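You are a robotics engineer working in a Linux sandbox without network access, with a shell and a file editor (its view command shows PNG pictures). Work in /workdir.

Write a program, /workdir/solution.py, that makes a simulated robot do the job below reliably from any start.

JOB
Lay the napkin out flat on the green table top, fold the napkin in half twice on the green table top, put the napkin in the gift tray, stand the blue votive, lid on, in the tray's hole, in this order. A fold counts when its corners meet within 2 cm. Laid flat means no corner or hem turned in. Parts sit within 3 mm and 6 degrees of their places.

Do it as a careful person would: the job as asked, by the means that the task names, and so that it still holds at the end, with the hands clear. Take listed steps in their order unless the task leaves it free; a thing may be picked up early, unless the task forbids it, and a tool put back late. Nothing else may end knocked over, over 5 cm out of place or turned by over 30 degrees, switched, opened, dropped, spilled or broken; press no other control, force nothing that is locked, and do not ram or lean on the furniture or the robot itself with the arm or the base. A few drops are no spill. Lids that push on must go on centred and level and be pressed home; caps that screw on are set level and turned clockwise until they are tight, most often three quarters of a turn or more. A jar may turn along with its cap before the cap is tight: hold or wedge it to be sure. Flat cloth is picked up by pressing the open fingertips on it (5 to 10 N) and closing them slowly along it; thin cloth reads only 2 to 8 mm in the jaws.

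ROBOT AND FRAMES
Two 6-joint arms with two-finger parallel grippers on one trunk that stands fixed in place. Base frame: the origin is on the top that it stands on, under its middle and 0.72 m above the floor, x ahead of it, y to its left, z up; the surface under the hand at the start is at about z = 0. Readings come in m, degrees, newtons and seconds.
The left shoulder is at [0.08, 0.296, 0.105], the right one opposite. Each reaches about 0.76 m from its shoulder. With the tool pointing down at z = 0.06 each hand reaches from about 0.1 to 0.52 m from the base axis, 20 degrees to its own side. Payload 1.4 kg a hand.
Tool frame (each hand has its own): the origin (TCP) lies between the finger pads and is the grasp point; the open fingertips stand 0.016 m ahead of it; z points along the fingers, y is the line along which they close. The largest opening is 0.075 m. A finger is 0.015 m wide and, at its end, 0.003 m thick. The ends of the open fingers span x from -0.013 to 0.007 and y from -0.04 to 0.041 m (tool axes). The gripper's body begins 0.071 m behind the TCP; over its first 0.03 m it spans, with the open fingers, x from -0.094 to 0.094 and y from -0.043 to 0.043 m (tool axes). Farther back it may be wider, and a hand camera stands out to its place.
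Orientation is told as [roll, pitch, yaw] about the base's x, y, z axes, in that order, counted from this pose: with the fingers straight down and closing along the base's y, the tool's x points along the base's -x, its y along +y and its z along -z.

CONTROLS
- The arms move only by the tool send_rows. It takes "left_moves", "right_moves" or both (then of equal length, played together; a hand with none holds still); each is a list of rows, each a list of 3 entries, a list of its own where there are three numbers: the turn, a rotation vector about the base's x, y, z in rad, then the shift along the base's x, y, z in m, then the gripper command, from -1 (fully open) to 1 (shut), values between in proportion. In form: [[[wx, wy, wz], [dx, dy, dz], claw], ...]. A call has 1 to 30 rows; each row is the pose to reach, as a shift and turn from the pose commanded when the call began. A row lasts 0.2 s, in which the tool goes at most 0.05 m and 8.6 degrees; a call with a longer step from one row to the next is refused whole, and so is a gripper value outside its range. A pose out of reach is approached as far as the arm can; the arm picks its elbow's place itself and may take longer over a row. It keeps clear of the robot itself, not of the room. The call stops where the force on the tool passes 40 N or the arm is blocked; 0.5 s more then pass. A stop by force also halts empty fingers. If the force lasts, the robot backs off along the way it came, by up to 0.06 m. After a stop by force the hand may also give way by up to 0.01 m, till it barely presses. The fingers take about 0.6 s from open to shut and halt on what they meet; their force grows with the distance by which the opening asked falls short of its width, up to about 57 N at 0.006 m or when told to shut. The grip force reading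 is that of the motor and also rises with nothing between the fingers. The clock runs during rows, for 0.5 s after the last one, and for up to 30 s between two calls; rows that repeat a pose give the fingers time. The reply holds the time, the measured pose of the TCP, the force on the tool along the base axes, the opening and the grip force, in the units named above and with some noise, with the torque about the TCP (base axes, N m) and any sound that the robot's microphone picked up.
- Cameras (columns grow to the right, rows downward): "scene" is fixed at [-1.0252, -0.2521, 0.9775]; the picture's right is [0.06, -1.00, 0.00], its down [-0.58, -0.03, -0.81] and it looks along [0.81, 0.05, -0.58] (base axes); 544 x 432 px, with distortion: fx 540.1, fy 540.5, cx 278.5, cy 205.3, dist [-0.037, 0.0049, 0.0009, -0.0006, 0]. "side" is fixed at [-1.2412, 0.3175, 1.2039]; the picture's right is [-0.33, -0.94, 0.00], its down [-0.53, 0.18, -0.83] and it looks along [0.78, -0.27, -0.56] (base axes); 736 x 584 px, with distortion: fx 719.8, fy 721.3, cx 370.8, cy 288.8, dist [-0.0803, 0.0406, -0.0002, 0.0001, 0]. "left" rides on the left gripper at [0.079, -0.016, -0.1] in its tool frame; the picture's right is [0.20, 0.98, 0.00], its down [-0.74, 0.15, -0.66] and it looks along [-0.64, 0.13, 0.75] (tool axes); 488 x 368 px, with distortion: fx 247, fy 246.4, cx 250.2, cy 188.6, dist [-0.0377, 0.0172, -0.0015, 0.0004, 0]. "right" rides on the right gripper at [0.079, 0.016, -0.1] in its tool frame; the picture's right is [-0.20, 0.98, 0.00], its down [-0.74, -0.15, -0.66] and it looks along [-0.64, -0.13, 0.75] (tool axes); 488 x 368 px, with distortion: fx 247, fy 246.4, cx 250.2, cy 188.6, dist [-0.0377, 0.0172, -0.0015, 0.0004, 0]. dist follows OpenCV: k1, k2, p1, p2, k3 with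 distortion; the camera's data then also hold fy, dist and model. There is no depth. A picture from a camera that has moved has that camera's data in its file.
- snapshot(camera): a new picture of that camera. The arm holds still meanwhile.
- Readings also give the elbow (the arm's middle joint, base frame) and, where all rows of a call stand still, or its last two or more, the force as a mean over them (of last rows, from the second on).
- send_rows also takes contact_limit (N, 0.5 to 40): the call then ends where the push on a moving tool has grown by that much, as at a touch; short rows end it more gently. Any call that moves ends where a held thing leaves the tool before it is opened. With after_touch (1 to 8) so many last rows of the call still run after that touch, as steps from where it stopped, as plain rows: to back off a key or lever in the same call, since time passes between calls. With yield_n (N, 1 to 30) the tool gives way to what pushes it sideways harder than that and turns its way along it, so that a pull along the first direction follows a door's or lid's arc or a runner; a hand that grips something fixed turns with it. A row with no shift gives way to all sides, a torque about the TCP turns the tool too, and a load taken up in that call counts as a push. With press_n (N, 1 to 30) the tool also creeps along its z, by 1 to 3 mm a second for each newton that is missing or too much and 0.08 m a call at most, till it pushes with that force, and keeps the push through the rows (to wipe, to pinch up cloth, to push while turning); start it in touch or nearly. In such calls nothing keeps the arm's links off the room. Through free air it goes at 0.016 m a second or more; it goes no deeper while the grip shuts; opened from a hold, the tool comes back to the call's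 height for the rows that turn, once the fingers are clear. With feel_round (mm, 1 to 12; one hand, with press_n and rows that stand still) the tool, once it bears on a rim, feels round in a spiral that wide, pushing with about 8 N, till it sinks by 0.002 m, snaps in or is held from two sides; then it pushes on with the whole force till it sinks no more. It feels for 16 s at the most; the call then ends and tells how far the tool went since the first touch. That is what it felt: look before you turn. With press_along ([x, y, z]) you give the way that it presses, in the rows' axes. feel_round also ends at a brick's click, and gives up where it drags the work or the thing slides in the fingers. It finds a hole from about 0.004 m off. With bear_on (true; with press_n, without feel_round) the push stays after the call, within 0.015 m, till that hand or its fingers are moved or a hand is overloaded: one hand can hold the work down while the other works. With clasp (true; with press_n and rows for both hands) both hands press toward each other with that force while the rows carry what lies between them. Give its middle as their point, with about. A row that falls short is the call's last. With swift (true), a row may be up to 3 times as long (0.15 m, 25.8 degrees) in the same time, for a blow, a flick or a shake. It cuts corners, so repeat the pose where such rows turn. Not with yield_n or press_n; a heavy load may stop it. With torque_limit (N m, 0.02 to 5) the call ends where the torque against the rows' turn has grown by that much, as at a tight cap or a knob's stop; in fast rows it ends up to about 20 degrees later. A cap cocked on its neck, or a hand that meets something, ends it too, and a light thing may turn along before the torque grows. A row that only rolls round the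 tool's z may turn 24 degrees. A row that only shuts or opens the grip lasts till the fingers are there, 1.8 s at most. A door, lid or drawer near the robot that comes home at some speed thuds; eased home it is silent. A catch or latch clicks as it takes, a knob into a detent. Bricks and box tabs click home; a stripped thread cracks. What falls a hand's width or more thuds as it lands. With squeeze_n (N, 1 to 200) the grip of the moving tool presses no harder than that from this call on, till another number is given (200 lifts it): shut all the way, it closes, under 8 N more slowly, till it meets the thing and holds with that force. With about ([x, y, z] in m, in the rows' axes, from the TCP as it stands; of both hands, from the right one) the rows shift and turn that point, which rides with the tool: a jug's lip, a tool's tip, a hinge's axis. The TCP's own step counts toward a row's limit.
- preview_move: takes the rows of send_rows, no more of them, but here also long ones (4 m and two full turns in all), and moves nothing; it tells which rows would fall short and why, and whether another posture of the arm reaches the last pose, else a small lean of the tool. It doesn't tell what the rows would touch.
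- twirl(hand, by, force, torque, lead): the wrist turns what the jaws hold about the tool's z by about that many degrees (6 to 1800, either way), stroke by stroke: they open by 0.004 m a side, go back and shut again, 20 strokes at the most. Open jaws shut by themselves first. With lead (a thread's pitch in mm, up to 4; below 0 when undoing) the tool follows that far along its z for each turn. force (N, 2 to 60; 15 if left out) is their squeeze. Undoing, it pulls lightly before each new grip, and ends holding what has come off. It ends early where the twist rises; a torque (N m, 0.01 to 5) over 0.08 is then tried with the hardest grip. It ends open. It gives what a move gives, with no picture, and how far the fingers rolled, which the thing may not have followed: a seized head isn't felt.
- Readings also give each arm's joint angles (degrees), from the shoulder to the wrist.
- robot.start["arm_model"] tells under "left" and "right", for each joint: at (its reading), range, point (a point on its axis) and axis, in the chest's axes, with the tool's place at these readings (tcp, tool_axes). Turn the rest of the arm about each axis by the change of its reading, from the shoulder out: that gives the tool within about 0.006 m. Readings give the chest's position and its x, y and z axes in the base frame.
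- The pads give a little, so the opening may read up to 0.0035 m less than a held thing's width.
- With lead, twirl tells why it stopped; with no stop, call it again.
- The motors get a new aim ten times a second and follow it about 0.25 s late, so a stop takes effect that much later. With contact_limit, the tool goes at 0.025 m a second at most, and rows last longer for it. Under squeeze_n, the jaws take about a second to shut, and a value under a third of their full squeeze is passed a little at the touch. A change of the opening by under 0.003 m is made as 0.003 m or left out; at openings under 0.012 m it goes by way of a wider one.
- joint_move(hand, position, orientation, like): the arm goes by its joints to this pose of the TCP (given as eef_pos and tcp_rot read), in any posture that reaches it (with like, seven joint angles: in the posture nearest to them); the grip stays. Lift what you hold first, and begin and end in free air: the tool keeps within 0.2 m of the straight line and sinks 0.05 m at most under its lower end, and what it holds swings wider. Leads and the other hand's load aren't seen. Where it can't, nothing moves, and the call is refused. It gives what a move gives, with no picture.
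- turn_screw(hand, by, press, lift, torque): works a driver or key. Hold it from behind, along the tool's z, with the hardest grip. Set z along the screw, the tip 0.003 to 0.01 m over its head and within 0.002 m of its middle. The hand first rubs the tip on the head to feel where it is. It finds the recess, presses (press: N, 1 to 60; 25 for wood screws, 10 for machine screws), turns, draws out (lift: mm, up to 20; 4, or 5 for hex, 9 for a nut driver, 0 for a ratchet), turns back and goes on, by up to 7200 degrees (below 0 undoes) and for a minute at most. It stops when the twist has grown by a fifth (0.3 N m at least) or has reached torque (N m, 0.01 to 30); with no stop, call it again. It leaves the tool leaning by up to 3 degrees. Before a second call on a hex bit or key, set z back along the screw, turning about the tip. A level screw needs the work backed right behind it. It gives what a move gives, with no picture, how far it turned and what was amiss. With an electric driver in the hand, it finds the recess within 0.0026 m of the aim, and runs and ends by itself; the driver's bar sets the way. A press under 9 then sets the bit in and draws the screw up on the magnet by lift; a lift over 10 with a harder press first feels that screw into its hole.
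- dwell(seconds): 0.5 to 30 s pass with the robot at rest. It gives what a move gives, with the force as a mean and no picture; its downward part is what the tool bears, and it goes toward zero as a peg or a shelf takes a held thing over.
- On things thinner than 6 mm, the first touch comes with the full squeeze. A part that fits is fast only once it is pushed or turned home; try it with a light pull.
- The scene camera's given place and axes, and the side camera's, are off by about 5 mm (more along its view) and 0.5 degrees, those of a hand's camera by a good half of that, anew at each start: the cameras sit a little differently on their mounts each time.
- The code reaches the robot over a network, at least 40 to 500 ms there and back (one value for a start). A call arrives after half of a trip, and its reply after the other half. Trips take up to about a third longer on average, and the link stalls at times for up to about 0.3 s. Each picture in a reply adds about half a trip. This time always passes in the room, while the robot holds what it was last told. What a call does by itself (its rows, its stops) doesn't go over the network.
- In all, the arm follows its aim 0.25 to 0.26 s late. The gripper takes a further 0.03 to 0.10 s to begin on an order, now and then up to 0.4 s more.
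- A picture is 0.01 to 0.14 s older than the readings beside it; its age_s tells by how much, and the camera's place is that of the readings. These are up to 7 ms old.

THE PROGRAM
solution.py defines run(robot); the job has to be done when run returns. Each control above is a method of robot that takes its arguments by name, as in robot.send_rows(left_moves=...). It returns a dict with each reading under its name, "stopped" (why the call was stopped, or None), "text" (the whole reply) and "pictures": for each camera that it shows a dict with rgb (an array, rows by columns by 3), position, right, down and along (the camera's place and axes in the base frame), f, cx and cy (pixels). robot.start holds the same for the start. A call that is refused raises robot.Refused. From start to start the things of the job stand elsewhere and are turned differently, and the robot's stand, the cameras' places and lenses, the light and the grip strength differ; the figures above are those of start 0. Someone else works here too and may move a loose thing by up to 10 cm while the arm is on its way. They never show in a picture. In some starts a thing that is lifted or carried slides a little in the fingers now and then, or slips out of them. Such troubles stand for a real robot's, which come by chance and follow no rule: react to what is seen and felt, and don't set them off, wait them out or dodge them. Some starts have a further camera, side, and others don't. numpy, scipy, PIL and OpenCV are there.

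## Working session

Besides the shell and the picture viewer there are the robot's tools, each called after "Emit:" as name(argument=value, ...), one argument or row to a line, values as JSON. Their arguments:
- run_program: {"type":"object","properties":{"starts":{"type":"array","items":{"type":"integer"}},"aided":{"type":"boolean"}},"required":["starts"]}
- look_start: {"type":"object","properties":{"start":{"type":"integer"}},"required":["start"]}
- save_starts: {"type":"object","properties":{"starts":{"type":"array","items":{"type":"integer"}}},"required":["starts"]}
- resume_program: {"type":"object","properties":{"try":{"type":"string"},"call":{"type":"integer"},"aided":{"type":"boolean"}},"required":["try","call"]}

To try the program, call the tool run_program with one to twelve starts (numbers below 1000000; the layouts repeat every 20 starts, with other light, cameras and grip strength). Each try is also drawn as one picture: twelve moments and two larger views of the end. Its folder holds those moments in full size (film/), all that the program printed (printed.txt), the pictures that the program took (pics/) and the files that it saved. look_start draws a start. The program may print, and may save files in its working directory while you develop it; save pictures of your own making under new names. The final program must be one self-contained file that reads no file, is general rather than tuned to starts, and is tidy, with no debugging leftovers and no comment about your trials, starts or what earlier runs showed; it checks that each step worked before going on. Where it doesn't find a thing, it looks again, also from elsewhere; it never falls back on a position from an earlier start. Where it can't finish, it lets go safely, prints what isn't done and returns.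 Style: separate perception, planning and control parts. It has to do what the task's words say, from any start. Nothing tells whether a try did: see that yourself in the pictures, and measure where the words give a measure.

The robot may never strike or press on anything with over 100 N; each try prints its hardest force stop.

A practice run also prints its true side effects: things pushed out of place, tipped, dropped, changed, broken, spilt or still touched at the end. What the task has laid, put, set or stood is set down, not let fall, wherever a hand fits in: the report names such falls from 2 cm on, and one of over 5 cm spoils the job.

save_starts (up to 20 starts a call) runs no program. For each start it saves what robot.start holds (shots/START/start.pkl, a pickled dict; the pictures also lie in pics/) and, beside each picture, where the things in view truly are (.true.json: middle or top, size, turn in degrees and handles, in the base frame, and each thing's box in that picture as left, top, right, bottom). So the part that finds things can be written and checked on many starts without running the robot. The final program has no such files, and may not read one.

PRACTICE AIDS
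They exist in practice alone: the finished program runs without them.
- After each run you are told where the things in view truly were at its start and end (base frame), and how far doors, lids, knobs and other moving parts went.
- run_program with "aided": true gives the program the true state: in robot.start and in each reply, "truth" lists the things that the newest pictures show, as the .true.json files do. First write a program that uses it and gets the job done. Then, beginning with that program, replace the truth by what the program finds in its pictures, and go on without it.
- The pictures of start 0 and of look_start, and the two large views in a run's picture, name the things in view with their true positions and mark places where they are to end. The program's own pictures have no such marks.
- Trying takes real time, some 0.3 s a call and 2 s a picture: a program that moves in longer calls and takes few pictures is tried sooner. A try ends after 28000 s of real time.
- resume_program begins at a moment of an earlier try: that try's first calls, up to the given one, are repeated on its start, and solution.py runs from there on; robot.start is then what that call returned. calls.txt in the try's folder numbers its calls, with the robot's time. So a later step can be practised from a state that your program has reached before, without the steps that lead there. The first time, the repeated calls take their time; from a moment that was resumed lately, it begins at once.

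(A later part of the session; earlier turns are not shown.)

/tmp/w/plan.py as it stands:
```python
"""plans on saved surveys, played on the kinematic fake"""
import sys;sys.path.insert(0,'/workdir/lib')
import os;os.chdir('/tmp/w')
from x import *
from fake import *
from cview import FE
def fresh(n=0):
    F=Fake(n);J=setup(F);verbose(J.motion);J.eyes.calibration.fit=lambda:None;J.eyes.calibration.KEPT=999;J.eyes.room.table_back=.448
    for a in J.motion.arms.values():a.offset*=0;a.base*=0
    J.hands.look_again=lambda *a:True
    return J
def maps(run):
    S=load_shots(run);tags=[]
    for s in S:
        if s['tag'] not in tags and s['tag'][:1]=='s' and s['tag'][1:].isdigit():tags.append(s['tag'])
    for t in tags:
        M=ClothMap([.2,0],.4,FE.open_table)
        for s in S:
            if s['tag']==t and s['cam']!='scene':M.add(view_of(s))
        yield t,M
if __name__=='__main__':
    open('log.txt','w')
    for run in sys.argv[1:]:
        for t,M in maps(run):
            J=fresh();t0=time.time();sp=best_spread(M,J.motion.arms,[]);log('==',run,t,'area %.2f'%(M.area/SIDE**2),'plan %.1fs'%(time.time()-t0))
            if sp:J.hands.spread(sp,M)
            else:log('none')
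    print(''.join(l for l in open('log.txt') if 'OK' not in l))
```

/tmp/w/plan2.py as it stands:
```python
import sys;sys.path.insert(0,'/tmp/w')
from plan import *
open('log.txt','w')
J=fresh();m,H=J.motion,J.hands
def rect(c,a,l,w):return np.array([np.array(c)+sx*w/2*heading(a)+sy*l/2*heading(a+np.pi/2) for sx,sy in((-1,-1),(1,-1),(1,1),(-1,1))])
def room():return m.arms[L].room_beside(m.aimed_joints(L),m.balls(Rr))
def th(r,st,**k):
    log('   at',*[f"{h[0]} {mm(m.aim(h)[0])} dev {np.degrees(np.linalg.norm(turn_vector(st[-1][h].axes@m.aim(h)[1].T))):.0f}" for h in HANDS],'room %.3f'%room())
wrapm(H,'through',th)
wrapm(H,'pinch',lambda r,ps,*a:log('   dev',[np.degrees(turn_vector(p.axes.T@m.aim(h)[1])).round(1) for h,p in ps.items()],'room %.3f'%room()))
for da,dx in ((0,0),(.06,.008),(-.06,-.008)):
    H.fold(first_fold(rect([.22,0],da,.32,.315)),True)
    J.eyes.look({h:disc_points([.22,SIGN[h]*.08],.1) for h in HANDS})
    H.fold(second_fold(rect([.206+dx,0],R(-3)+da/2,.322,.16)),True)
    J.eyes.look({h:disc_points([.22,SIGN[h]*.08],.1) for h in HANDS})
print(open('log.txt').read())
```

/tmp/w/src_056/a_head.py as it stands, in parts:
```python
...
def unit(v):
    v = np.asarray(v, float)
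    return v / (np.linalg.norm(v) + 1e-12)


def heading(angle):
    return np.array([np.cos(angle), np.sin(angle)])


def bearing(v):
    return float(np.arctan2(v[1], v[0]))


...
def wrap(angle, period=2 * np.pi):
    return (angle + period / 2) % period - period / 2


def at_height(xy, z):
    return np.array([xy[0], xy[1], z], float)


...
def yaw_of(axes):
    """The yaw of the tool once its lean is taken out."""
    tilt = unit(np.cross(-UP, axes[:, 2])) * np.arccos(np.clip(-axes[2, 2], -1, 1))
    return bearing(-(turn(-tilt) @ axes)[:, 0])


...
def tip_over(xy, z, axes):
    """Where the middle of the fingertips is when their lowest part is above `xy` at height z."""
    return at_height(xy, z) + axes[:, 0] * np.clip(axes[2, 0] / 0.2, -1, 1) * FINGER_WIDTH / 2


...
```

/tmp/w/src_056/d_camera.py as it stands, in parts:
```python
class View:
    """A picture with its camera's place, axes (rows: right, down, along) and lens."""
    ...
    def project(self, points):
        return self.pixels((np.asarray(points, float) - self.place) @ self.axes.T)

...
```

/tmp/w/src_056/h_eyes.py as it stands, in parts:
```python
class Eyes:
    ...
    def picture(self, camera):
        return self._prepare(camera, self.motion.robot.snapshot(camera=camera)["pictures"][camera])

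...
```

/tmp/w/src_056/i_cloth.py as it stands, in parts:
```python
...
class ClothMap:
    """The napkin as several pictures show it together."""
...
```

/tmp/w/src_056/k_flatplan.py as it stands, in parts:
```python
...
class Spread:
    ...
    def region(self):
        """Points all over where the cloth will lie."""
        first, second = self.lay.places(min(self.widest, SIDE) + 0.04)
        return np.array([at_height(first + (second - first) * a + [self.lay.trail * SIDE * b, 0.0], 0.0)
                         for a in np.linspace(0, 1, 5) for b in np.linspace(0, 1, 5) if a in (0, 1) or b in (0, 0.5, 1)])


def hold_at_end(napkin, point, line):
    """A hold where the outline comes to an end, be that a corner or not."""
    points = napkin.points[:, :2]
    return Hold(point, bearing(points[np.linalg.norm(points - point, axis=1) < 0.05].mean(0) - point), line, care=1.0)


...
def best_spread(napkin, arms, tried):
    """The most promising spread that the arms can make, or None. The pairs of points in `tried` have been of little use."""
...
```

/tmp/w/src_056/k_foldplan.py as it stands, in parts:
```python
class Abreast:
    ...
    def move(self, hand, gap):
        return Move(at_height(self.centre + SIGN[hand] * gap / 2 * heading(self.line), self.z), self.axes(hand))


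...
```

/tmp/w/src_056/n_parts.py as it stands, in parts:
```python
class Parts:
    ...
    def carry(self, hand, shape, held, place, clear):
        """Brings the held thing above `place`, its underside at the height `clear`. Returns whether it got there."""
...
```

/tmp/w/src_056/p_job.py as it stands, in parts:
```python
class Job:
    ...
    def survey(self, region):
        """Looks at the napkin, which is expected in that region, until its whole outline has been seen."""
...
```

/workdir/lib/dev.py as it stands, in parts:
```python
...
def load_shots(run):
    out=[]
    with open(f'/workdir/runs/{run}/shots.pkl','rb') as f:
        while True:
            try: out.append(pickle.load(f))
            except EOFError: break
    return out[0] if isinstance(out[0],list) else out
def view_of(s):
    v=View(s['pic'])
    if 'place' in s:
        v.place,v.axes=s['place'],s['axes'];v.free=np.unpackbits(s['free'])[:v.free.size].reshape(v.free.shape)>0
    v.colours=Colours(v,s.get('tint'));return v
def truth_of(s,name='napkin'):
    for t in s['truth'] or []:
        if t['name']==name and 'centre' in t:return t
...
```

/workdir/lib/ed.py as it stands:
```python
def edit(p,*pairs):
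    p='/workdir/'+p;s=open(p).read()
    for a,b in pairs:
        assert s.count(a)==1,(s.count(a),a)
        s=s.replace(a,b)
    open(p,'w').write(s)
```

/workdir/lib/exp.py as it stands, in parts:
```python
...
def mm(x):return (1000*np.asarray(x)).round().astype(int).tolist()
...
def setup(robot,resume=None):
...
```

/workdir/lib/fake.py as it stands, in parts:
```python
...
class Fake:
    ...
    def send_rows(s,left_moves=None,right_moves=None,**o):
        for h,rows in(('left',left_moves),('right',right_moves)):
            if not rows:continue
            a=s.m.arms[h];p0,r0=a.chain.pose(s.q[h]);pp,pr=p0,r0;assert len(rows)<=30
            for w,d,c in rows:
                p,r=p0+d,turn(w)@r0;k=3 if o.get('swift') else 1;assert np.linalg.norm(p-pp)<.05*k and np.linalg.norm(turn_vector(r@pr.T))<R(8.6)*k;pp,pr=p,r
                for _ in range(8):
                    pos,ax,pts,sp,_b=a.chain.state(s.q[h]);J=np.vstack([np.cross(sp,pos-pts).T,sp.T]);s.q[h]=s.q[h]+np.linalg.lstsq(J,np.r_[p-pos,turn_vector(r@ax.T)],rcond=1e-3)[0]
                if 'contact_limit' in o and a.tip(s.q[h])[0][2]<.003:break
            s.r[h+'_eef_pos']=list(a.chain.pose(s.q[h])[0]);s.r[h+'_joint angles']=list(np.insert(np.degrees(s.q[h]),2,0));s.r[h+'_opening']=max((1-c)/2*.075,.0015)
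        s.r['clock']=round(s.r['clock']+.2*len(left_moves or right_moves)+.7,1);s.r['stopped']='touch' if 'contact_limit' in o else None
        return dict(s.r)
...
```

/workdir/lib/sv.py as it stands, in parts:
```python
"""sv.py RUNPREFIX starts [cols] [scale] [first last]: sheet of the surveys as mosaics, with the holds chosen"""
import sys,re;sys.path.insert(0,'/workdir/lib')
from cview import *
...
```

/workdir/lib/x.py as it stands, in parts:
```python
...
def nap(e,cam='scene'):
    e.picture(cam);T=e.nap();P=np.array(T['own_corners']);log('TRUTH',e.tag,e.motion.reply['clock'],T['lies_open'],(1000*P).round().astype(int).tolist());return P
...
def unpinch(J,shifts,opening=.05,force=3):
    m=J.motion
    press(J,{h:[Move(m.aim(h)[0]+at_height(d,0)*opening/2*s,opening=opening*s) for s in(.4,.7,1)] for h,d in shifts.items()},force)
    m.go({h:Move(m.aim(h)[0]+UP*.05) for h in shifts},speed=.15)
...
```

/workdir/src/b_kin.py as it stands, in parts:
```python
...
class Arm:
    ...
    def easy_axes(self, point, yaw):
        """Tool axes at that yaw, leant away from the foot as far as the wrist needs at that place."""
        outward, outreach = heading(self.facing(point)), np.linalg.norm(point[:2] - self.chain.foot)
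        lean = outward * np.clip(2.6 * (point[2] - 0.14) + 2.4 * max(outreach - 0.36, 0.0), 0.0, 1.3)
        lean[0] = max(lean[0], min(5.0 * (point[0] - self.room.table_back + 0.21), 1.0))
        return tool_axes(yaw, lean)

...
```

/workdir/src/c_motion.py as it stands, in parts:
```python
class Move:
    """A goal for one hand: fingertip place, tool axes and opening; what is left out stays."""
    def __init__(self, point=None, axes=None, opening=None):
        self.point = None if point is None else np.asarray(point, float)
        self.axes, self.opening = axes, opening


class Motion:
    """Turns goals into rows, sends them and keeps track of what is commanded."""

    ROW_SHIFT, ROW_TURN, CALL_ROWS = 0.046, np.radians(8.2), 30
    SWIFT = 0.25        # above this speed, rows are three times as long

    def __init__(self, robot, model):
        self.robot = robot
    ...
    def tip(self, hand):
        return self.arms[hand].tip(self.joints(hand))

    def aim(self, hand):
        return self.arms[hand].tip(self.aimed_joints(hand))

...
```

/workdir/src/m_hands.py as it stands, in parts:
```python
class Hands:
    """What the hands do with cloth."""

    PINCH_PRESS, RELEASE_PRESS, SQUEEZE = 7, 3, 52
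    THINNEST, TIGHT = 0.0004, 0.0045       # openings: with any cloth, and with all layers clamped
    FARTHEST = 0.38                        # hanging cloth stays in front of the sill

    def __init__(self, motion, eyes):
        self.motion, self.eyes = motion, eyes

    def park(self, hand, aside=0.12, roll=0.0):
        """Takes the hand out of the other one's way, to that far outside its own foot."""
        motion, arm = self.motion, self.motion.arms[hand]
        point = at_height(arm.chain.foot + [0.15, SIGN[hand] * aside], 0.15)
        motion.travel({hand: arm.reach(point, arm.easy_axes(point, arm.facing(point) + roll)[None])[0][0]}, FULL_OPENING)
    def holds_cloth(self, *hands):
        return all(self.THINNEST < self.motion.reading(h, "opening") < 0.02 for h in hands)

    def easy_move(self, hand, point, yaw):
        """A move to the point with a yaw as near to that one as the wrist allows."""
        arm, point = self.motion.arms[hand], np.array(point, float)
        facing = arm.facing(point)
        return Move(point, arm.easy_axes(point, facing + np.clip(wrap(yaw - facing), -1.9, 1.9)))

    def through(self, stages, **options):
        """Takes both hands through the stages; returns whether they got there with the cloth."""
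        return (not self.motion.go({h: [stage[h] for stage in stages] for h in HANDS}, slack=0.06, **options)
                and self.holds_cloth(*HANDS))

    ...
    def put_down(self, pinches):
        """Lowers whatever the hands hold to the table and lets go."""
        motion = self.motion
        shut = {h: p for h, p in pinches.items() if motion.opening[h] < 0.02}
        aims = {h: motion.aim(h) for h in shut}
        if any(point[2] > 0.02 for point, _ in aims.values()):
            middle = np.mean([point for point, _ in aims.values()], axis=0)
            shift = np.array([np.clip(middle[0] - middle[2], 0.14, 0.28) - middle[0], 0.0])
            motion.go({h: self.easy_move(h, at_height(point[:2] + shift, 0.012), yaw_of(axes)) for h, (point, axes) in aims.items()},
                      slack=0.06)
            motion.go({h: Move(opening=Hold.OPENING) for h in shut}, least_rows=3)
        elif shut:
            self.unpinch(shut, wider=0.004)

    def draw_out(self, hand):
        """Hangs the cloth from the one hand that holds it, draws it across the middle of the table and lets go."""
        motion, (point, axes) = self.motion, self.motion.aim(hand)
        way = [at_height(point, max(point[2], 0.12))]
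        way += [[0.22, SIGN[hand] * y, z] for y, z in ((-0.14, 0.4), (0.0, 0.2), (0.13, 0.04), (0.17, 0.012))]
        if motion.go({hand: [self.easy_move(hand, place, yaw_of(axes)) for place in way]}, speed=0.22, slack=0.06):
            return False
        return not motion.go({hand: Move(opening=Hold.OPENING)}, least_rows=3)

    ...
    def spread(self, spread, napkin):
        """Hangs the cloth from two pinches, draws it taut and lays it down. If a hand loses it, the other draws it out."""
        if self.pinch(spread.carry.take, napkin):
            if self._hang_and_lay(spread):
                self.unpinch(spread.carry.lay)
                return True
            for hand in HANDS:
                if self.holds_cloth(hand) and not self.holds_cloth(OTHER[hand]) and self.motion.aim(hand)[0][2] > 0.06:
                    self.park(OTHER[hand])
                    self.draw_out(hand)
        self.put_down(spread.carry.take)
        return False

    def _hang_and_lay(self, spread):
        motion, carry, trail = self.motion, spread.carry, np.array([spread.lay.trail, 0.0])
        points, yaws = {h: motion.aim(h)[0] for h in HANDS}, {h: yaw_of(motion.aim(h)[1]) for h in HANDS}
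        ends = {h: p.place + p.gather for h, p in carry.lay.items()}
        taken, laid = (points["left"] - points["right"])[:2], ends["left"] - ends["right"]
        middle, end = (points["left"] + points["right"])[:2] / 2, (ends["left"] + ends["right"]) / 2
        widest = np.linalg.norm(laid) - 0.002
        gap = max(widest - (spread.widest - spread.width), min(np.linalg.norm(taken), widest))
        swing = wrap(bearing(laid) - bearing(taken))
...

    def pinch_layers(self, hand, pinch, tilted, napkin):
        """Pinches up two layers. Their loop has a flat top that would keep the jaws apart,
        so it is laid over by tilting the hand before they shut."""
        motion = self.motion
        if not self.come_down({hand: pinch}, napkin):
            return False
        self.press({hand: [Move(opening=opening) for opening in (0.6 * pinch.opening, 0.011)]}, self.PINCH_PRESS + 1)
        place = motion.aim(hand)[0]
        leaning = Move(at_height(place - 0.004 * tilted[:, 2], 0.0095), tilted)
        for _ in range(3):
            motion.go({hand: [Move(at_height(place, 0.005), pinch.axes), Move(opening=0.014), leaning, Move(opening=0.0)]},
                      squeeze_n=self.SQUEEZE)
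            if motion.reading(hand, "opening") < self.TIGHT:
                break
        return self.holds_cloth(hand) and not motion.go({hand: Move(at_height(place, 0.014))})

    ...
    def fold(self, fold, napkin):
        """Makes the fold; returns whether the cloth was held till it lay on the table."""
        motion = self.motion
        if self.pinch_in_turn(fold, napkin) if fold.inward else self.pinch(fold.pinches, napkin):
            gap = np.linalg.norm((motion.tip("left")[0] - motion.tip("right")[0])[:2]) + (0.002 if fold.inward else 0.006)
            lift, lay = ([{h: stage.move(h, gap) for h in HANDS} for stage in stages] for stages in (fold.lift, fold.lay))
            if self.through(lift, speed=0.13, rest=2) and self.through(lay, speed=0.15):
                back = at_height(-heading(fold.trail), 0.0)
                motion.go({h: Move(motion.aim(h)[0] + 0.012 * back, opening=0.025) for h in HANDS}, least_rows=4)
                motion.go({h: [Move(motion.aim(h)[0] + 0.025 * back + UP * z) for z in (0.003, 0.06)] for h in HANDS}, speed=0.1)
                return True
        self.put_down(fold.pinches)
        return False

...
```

```bash
cd /workdir && cat > /tmp/w/e2.py <<'E'
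import sys,re;sys.path.insert(0,'/workdir/lib')
from ed import edit
edit('src/c_motion.py',('''        self.axes, self.opening = axes, opening

''','''        self.axes, self.opening = axes, opening

    @classmethod
    def easy(cls, arm, point, yaw):
        """A move to the point with a yaw as near to that one as the wrist allows."""
        point = np.array(point, float)
        facing = arm.facing(point)
        return cls(point, arm.easy_axes(point, facing + np.clip(wrap(yaw - facing), -1.9, 1.9)))

'''))
s=open('src/m_hands.py').read()
a=s.index('    def easy_move(');b=s.index('    def through(');s=s[:a]+s[b:]
s=s.replace('self.easy_move(h, ','Move.easy(motion.arms[h], ').replace('self.easy_move(hand, ','Move.easy(motion.arms[hand], ')
s=s.replace('''    FARTHEST = 0.38                        # hanging cloth stays in front of the sill
''','')
a=s.index('    def _hang_and_lay(');b=s.index('    def pinch_layers(')
s=s[:a]+'''    def gap(self):
        return float(np.linalg.norm((self.motion.tip("left")[0] - self.motion.tip("right")[0])[:2]))

    def hang_up(self, hang):
        """Lifts the cloth and draws it taut; returns whether it hangs so."""
        if not self.through(hang.lift(), speed=0.2):
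            return False
        taut = not self.through([hang.stretched()], contact_limit=7)
        hang.gap = np.clip(self.gap() + (-0.005 if taut else 0.002), hang.gap, hang.widest)
        return self.holds_cloth(*HANDS)

    def lay_down(self, hang):
        stages, speeds = zip(*hang.lay())
        return self.through([hang.ready()], speed=0.15, least_rows=3, rest=3) and self.through(stages, speed=speeds)

'''+s[b:]
s=s.replace('''            if self._hang_and_lay(spread):
''','''            hang = Hang(spread, self.motion.arms, {h: self.motion.aim(h) for h in HANDS})
            if self.hang_up(hang) and self.lay_down(hang):
''')
s=s.replace('gap = np.linalg.norm((motion.tip("left")[0] - motion.tip("right")[0])[:2]) + (0.002','gap = self.gap() + (0.002')
open('src/m_hands.py','w').write(s)
edit('src/k_flatplan.py',('''def hold_at_end(''','''class Hang:
    """The way of the two hands that hold a spread, from their `aims` on the table up and down again."""

    FARTHEST = 0.38        # hanging cloth stays in front of the sill

    def __init__(self, spread, arms, aims):
        self.arms, self.carry, self.trail = arms, spread.carry, np.array([spread.lay.trail, 0.0])
        self.points, self.yaws = {h: aims[h][0] for h in HANDS}, {h: yaw_of(aims[h][1]) for h in HANDS}
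        left, right = (self.carry.lay[h].place + self.carry.lay[h].gather for h in HANDS)
        self.taken, self.laid, self.end = (self.points["left"] - self.points["right"])[:2], left - right, (left + right) / 2
        self.widest = np.linalg.norm(self.laid) + 0.004
        self.gap = min(np.linalg.norm(self.taken), self.widest)
        self.top = 0.31 if spread.width == spread.widest == SIDE else 0.34       # a corner may hang lower than a side is long
        self.over = np.array([0.21, self.end[1]])

    def stage(self, centre, z, gap=None, done=1.0):
        """The hands that share of the way through their turn; one that would be too far swings round the other."""
        gap = gap or self.gap
        across = gap * heading(bearing(self.taken) + done * wrap(bearing(self.laid) - bearing(self.taken)))
        places = {h: centre + SIGN[h] * across / 2 for h in HANDS}
        near, far = sorted(HANDS, key=lambda h: places[h][0])
        places[near][0] = np.clip(places[near][0], 0.07, self.FARTHEST)
        ahead = min(abs(across[0]), self.FARTHEST - places[near][0])
        places[far] = places[near] + [ahead, SIGN[far] * np.sign(across[1]) * np.sqrt(gap ** 2 - ahead ** 2)]
        back = wrap(bearing(places["left"] - places["right"]) - bearing(across))
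        return {h: Move.easy(self.arms[h], at_height(places[h], z), self.yaws[h] + done * self.carry.turns[h] + back) for h in HANDS}

    def lift(self):
        middle = (self.points["left"] + self.points["right"])[:2] / 2
        return [{h: Move(self.points[h] + UP * 0.04) for h in HANDS}, self.stage((2 * middle + self.over) / 3, 0.15, done=0.35),
                self.stage((middle + 2 * self.over) / 3, 0.24, done=0.7), self.stage(self.over, self.top)]

    def stretched(self):
        return self.stage(self.over, self.top, self.widest)

    def ready(self):
        return self.stage(self.end + (0.15 if self.trail[0] > 0 else 0.27) * self.trail, self.top)

    def lay(self):
        """Stages and speeds. Toward the wall the hem is tossed out under the sill, so that it is drawn back taut."""
        if self.trail[0] > 0:
            way = [(0.28, self.top, 0.34), (0.28, self.top - 0.005, 0.17), (0.275, self.top - 0.065, 0.34)]
        else:
            way = [(0.304, self.top - 0.025, 0.1), (0.25, self.top - 0.06, 0.17)]
        stages = [(self.stage(self.end + run * self.trail, z), speed) for run, z, speed in way + [(0.044, 0.035, 0.17)]]
        lowest = {h: Move(tip_over(self.end + SIGN[h] * self.gap / 2 * unit(self.laid), 0.008, p.axes), p.axes)
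                  for h, p in self.carry.lay.items()}
        low = {h: Move(move.point + at_height(0.009 * self.trail, 0.008), move.axes) for h, move in lowest.items()}
        return stages + [(low, 0.17), (lowest, 0.17)]


def hold_at_end('''))
E
python /tmp/w/e2.py && python /tmp/w/plan.py 056_start114 056_start118 2>&1 | cut -c1-170 | tail -70; python /tmp/w/plan2.py | tail -20
```

```text
Traceback (most recent call last):
  File "/tmp/w/plan.py", line 26, in <module>
    if sp:J.hands.spread(sp,M)
          ~~~~~~~~~~~~~~^^^^^^
  File "/workdir/lib/exp.py", line 19, in g
    r=f(*a,**k)
  File "/workdir/src/m_hands.py", line 121, in spread
    if self.pinch(spread.carry.take, napkin):
       ~~~~~~~~~~^^^^^^^^^^^^^^^^^^^^^^^^^^^
  File "/workdir/lib/exp.py", line 19, in g
    r=f(*a,**k)
  File "/workdir/src/m_hands.py", line 68, in pinch
    down = self.come_down(pinches, napkin)
  File "/workdir/src/m_hands.py", line 57, in come_down
    if not self.hover(pinches) or napkin and not all(self.look_again(h, p, napkin) for h, p in pinches.items()):
           ~~~~~~~~~~^^^^^^^^^
  File "/workdir/lib/exp.py", line 19, in g
    r=f(*a,**k)
  File "/workdir/src/m_hands.py", line 41, in hover
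    return not self.motion.travel(postures, FULL_OPENING, floor=0.06)
               ~~~~~~~~~~~~~~~~~~^^^^^^^^^^^^^^^^^^^^^^^^^^^^^^^^^^^^
  File "/workdir/lib/exp.py", line 19, in g
    r=f(*a,**k)
  File "/workdir/src/c_motion.py", line 151, in travel
    stopped = self._travel(postures, opening, floor, berths)
  File "/workdir/src/c_motion.py", line 176, in _travel
    return self.play({h: rises.get(h, path[:1] * count) + path[1:] for h, path in paths.items()}, rest=1)
           ~~~~~~~~~^^^^^^^^^^^^^^^^^^^^^^^^^^^^^^^^^^^^^^^^^^^^^^^^^^^^^^^^^^^^^^^^^^^^^^^^^^^^^^^^^^^^^
  File "/workdir/src/c_motion.py", line 131, in play
    if self.reply["stopped"] or "press_n" in options or "out of reach" in self.reply["text"]:
                                                                          ~~~~~~~~~~^^^^^^^^
KeyError: 'text'Traceback (most recent call last):
  File "/tmp/w/plan2.py", line 12, in <module>
    H.fold(first_fold(rect([.22,0],da,.32,.315)),True)
    ~~~~~~^^^^^^^^^^^^^^^^^^^^^^^^^^^^^^^^^^^^^^^^^^^^
  File "/workdir/lib/exp.py", line 19, in g
    r=f(*a,**k)
  File "/workdir/src/m_hands.py", line 173, in fold
    if self.pinch_in_turn(fold, napkin) if fold.inward else self.pinch(fold.pinches, napkin):
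                                                            ~~~~~~~~~~^^^^^^^^^^^^^^^^^^^^^^
  File "/workdir/lib/exp.py", line 19, in g
    r=f(*a,**k)
  File "/workdir/lib/exp.py", line 19, in g
    r=f(*a,**k)
  File "/workdir/src/m_hands.py", line 68, in pinch
    down = self.come_down(pinches, napkin)
  File "/workdir/src/m_hands.py", line 57, in come_down
    if not self.hover(pinches) or napkin and not all(self.look_again(h, p, napkin) for h, p in pinches.items()):
           ~~~~~~~~~~^^^^^^^^^
  File "/workdir/lib/exp.py", line 19, in g
    r=f(*a,**k)
  File "/workdir/src/m_hands.py", line 41, in hover
    return not self.motion.travel(postures, FULL_OPENING, floor=0.06)
               ~~~~~~~~~~~~~~~~~~^^^^^^^^^^^^^^^^^^^^^^^^^^^^^^^^^^^^
  File "/workdir/lib/exp.py", line 19, in g
    r=f(*a,**k)
  File "/workdir/src/c_motion.py", line 151, in travel
    stopped = self._travel(postures, opening, floor, berths)
  File "/workdir/src/c_motion.py", line 176, in _travel
    return self.play({h: rises.get(h, path[:1] * count) + path[1:] for h, path in paths.items()}, rest=1)
           ~~~~~~~~~^^^^^^^^^^^^^^^^^^^^^^^^^^^^^^^^^^^^^^^^^^^^^^^^^^^^^^^^^^^^^^^^^^^^^^^^^^^^^^^^^^^^^
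  File "/workdir/src/c_motion.py", line 131, in play
    if self.reply["stopped"] or "press_n" in options or "out of reach" in self.reply["text"]:
                                                                          ~~~~~~~~~~^^^^^^^^
KeyError: 'text'
```

```bash
cd /workdir && sed -i "s/s.r\['stopped'\]='touch' if/s.r['text']='';s.r['stopped']='touch' if/" lib/fake.py && python /tmp/w/plan.py 056_start114 056_start118 2>&1 | cut -c1-170 | tail -70; python /tmp/w/plan2.py | tail -20
```

```text
MISS 0.005
== 056_start114 s0 area 0.24 plan 1.0s
SPREAD pp promise 0.53 width 0.261-0.372 trail -1 cost 2.82 [[187, -178], [125, 76]] askew [-15, -15]
   stretch True [-18, 268, 0] [-1.3, 0.4, -1.0] [-1.3, 0.4, -1.5]
== 056_start114 s1 area 0.32 plan 0.1s
SPREAD CC promise 1.46 width 0.312-0.312 trail 1 cost 1.22 [[271, 166], [299, -142]] askew [0, 0]
   stretch True [0, 228, 0] [-1.3, 0.4, -1.0] [-1.3, 0.4, -1.5]
== 056_start114 s2 area 0.80 plan 0.7s
SPREAD CC promise 0.49 width 0.275-0.312 trail 1 cost 3.53 [[351, 156], [77, 132]] askew [30, 15]
   stretch True [3, 235, 0] [-1.3, 0.4, -1.0] [-1.3, 0.4, -1.5]
== 056_start114 s3 area 0.86 plan 0.4s
SPREAD CC promise 0.51 width 0.282-0.312 trail 1 cost 3.48 [[359, 164], [78, 151]] askew [-30, 15]
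   stretch True [-3, 244, 0] [-1.3, 0.4, -1.0] [-1.3, 0.4, -1.5]
== 056_start114 s4 area 0.22 plan 0.7s
SPREAD pp promise 0.50 width 0.205-0.372 trail -1 cost 4.96 [[265, -252], [129, -99]] askew [15, -15]
   stretch True [-12, 269, 0] [-1.3, 0.4, -1.0] [-1.3, 0.4, -1.5]
== 056_start114 s5 area 0.25 plan 0.5s
SPREAD pp promise 0.51 width 0.222-0.372 trail -1 cost 6.66 [[360, -112], [300, 102]] askew [15, -15]
   stretch True [-6, 268, 0] [-1.3, 0.4, -1.0] [-1.3, 0.4, -1.5]
== 056_start114 s6 area 0.19 plan 0.6s
SPREAD pp promise 0.50 width 0.191-0.372 trail -1 cost 4.82 [[100, -110], [226, 33]] askew [30, -15]
   stretch True [-11, 270, 0] [-1.3, 0.4, -1.0] [-1.3, 0.4, -1.5]
== 056_start114 s7 area 0.18 plan 0.5s
SPREAD pp promise 0.50 width 0.196-0.372 trail -1 cost 9.81 [[362, -117], [334, 77]] askew [0, -75]
   stretch True [-27, 273, 0] [-1.3, 0.4, -1.0] [-1.3, 0.4, -1.5]
== 056_start118 s0 area 0.22 plan 1.4s
SPREAD pp promise 0.53 width 0.251-0.372 trail -1 cost 3.13 [[198, -134], [181, 116]] askew [15, 0]
   stretch True [10, 267, 0] [-1.3, 0.4, -1.0] [-1.3, 0.4, -1.5]
== 056_start118 s1 area 0.38 plan 0.2s
SPREAD CC promise 1.32 width 0.297-0.312 trail 1 cost 0.58 [[236, 117], [263, -178]] askew [0, 0]
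   stretch True [8, 227, 0] [-1.3, 0.4, -1.0] [-1.3, 0.4, -1.5]
== 056_start118 s2 area 0.26 plan 0.7s
SPREAD pp promise 0.51 width 0.225-0.372 trail -1 cost 4.83 [[345, 67], [126, 117]] askew [0, -45]
   stretch True [-20, 276, 0] [-1.3, 0.4, -1.0] [-1.3, 0.4, -1.5]
== 056_start118 s3 area 0.51 plan 0.4s
SPREAD CC promise 0.65 width 0.281-0.312 trail 1 cost 2.18 [[357, 123], [122, -31]] askew [-30, 0]
   stretch True [21, 232, 0] [-1.3, 0.4, -1.0] [-1.3, 0.4, -1.5]
== 056_start118 s4 area 0.78 plan 0.2s
SPREAD CC promise 1.07 width 0.285-0.312 trail 1 cost 1.41 [[304, 197], [26, 135]] askew [-15, 0]
   stretch True [13, 232, 0] [-1.3, 0.4, -1.0] [-1.3, 0.4, -1.5]
== 056_start118 s5 area 0.73 plan 0.3s
SPREAD CC promise 1.45 width 0.312-0.312 trail -1 cost 3.51 [[281, -217], [340, 87]] askew [0, 15]
   stretch True [-16, 230, 0] [-1.3, 0.4, -1.0] [-1.3, 0.4, -1.5]
== 056_start118 s6 area 0.93 plan 0.5s
SPREAD CC promise 0.60 width 0.307-0.312 trail 1 cost 2.53 [[332, 158], [27, 132]] askew [-30, 0]
   stretch True [31, 240, 0] [-1.3, 0.4, -1.0] [-1.3, 0.4, -1.5]
== 056_start118 s7 area 0.43 plan 0.3s
SPREAD CC promise 0.63 width 0.312-0.312 trail 1 cost 0.59 [[303, 158], [111, -88]] askew [0, 0]
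   stretch True [-11, 228, 0] [-1.3, 0.4, -1.0] [-1.3, 0.4, -1.5]

   pinch l t102 #45 [150, 2] lean 0 yaw 179 tip [150, 2, 6] 0.0015 OK
   dev [array([-0.3,  0.8,  0.6])] room 0.012
   at l [137, 64, 170] dev 0 r [261, 55, 170] dev 0 room 0.021
   at l [125, -106, 14] dev 0 r [249, -114, 14] dev 1 room 0.020
 fold done True t110 #49
FOLD t113 #52
   pinch l t122 #55 [232, 142] lean -14 yaw -93 tip [232, 134, 8] 0.0015 OK
   pinch r t122 #55 [215, -142] lean -14 yaw 87 tip [216, -135, 8] 0.0015 OK
   dev [array([0., 0., 0.]), array([-0.,  0., -0.])] room 0.105
   at l [313, 138, 160] dev 0 r [313, -138, 160] dev 0 room 0.123
   at l [143, 138, 12] dev 0 r [143, -138, 12] dev 0 room 0.018
 fold done True t131 #59
FOLD t135 #62
   layers t149 #68 [253, -4] tip [255, -4, 14] 0.0015 0.1 True
   pinch l t157 #71 [134, 6] lean 0 yaw 175 tip [134, 6, 6] 0.0015 OK
   dev [array([ 0., -0., -0.])] room 0.014
   at l [137, 64, 170] dev 0 r [261, 55, 170] dev 0 room 0.021
   at l [125, -106, 14] dev 0 r [249, -114, 14] dev 1 room 0.020
 fold done True t165 #75
```

```bash
cd /workdir && cat >> lib/x.py <<'E'
def saved_map(J,run,tag):
    M=ClothMap([.2,0],.4,J.eyes.open_table)
    for s in load_shots(run):
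        if s['tag']==tag and s['cam']!='scene':M.add(view_of(s))
    return M
def truth(J,tag,cam='scene'):
    J.eyes.tag=tag;J.eyes.picture(cam);T=J.eyes.nap();P=np.array(T['own_corners']);J.eyes.tag='close'
    log('  TRUTH',tag,J.clock(),T['lies_open'],mm(P),mm(np.linalg.norm(P-np.roll(P,-1,0),axis=1)),'tips',mm(J.motion.tip(L)[0]),mm(J.motion.tip(Rr)[0]));return P
E
cat > solution.py <<'E'
import sys; sys.path.insert(0,'/workdir/lib')
from x import *
import traceback
def run(robot):
  try:
    J=setup(robot,'056_start114');m,H=J.motion,J.hands
    sp=best_spread(saved_map(J,'056_start114','s1'),m.arms,[])
    g=Hang(sp,m.arms,{h:m.aim(h) for h in HANDS});H.hang_up(g);log('gap',g.gap,g.widest,mm(g.end));truth(J,'hang')
    X=lambda run,z:g.stage(g.end+run*g.trail,z)
    def lay(tag,start,way):
        st=[(X(r,z),v) for r,z,v in way]+g.lay()[-3:];s,v=zip(*st)
        H.through([X(*start)],speed=.15,least_rows=3,rest=4);t=m.reply['clock'];H.through(s,speed=v);log('took',m.reply['clock']-t);truth(J,tag)
    def up():H.through([X(.06,.1),X(.13,g.top)],speed=.22)
    lay('old',(.29,.3),[(.304,.283,.1),(.25,.25,.17)]);up()
    lay('toss',(.15,.31),[(.28,.31,.34),(.28,.305,.17),(.275,.245,.34)]);up()
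    H.through([X(.13+d,g.top+e) for d,e in[(.04,.02),(-.04,0)]*4+[(0,0)]],speed=.5);truth(J,'shaken')
    lay('toss2',(.15,.31),[(.28,.31,.34),(.28,.305,.17),(.275,.245,.34)]);up()
    lay('toss3',(.1,.32),[(.27,.32,.43),(.28,.31,.17),(.27,.23,.45)])
    H.unpinch(sp.carry.lay);J.survey(sp.region())
  except Exception: log(traceback.format_exc())
E
```

```text
(no output)
```

Emit:
resume_program(
  try="056_start114",
  call=24,
  aided=true,
)

```text
start 114: the program ran to its end; ended at 104 s after 24 calls; force stops 0; side effects: none; picture: runs/057_start114/film.png
truly, at the start (base frame, m): napkin middle [0.154, -0.04, 0.018], its own corners [[0.105, 0.036, 0.001], [0.201, 0.016, 0.006], [0.183, -0.106, 0.037], [0.167, 0.019, 0.046]], 22% lying open; green table top top [0.198, -0.32, 0.0], turned 90.0 degrees; gift tray top [0.21, -0.707, 0.005], turned 90.0 degrees; votive candle middle [0.025, -0.567, 0.027], turned -104.0 degrees; votive lid middle [0.026, -0.754, 0.015], turned -2.0 degrees; gift tray middle [0.21, -0.67, 0.014], turned -90.0 degrees; door lever middle [0.472, 0.561, 0.301], turned to -0.0 degrees (shut 0.0, open 40.0)
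truly, at the end (base frame, m): napkin middle [0.218, 0.002, 0.002], its own corners [[0.38, 0.149, 0.001], [0.075, 0.159, 0.001], [0.054, -0.136, 0.005], [0.356, -0.161, 0.01]], 93% lying open; green table top top [0.198, -0.32, 0.0], turned 90.0 degrees; gift tray top [0.21, -0.707, 0.005], turned 90.0 degrees; votive candle middle [0.025, -0.567, 0.027], turned -104.0 degrees; votive lid middle [0.026, -0.754, 0.015], turned -2.0 degrees
truly, parts that move: door lever turns from 0 (shut) to 40 (open) degrees: -0 at the start, -0 to -0 on the way, -0 at the end
```

```bash
cd /workdir; cut -c1-230 runs/057*/log.txt; ls runs/057*/pics; cat lib/show.py
```

```text
   stretch False [6, 221, 2] [0.4, 0.7, -0.1] [0.6, 0.0, -1.0]
gap 0.227531849849853 0.227531849849853 [78, 0]
  TRUTH hang t55 #3 0.17 [[237, 148, 31], [198, 103, 289], [186, -123, 318], [205, -109, 28]] [265, 228, 291, 259] tips [211, 110, 307] [204, -112, 305]
took 4.5
  TRUTH old t63 #6 0.78 [[375, 155, 3], [74, 117, 1], [70, -111, 25], [342, -105, 21]] [303, 229, 272, 263] tips [80, 107, 7] [74, -109, 7]
took 4.299999999999997
  TRUTH toss t73 #10 0.87 [[383, 152, 2], [73, 118, 1], [69, -112, 24], [358, -160, 9]] [312, 231, 293, 313] tips [80, 108, 7] [72, -111, 7]
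  TRUTH shaken t78 #13 0.18 [[227, 152, 29], [199, 108, 288], [181, -122, 318], [206, -137, 28]] [264, 233, 291, 290] tips [210, 110, 307] [200, -111, 306]
took 4.6000000000000085
  TRUTH toss2 t85 #16 0.86 [[377, 151, 1], [74, 118, 1], [68, -113, 24], [356, -162, 9]] [305, 232, 293, 314] tips [79, 108, 8] [72, -111, 7]
took 4.200000000000003
  TRUTH toss3 t94 #20 0.86 [[379, 150, 1], [76, 118, 1], [68, -112, 24], [356, -162, 10]] [305, 231, 293, 313] tips [80, 108, 7] [72, -110, 7]
SURVEY s0 t103 #24 views 2 area 0.96 [298, 318, 311, 295] 0.93 0.67O0:1 0.57O0:3 0.53W1:0 0.14O1:2
    true [[380, 149, 1], [75, 159, 1], [54, -136, 5], [356, -161, 10]] [305, 296, 303, 311] 433
035_scene.json
035_scene.png
039_scene.json
039_scene.png
044_scene.json
044_scene.png
048_scene.json
048_scene.png
052_scene.json
052_scene.png
057_scene.json
057_scene.png
061_left.json
061_left.png
062_right.json
062_right.png
import sys; sys.path.insert(0,'/workdir/lib')
from draw import *; import pickle
# usage: show.py cols run[:i,j,..] ...
ims=[];lab=[]
for a in sys.argv[2:]:
    r,_,sel=a.partition(':');S=pickle.load(open(f'/workdir/runs/{r}/shots.pkl','rb'))
    for i in ([int(x) for x in sel.split(',')] if sel else range(len(S))):
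        s=S[i];c=Cam(s['pic']);T=[t for t in s['truth'] or [] if t['name']=='napkin']
        sc=1 if s['cam'] in('left','right') else 2
        im=overlay(c,[],sc)
        for t in T:
            for k,p in enumerate(t['own_corners']):
                if (np.array(p)-c.C)@c.R[2]>.02:cv2.putText(im,str(k),tuple((c.proj(p)[0]*sc+[-3,3]).astype(int)),0,.35,(0,255,255),1)
        if sc==2:
            u=(c.proj([.2,0,.17])[0]*2).astype(int);x=max(0,u[0]-244);y=max(0,u[1]-184);im=im[y:y+368,x:x+488]
        ims.append(im);lab.append(f"{r[4:]}:{i} {s['tag']}")
sheet(ims,'/workdir/view/a.png',int(sys.argv[1]),lab)
```

```bash
cd /workdir && cat > lib/scn.py <<'E'
import sys; sys.path.insert(0,'/workdir/lib')
from dev import *
# usage: scn.py cols scale run[:tagprefix] ...   crops of scene pictures round the work place
cols,sc=int(sys.argv[1]),float(sys.argv[2]);ims=[]
for a in sys.argv[3:]:
    r,_,sel=a.partition(':')
    for s in load_shots(r):
        if s['cam'] in('scene','side') and s['tag']!='start' and s['tag'].startswith(sel):
            v=View(s['pic']);u=v.project(np.array([.24,0,.15]));k=v.lens[0,0]/np.linalg.norm(v.place-[.24,0,.15]);w=int(.25*k)
            im=cv2.getRectSubPix(s['pic']['rgb'],(2*w,2*w),tuple(map(float,u)));n=int(200*sc);im=cv2.resize(im,(n,n),interpolation=cv2.INTER_CUBIC)
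            T=truth_of(s)
            for i,p in enumerate(T['own_corners'] if T else []):cv2.putText(im,str(i),tuple(((v.project(np.array(p))-u+w)*n/2/w+[-3,3]).astype(int)),0,.4,(0,0,255),1)
            cv2.putText(im,f"{r[9:]} {s['tag']}",(3,12),0,.45,(255,255,0),1);ims.append(im)
ims+=[0*ims[0]]*(-len(ims)%cols);cv2.imwrite('/workdir/view/b.png',np.vstack([np.hstack(ims[i:i+cols]) for i in range(0,len(ims),cols)])[...,::-1])
E
python lib/scn.py 3 2.4 057_start114; python lib/sv.py 057 114 1 2
```

```text
(no output)
```

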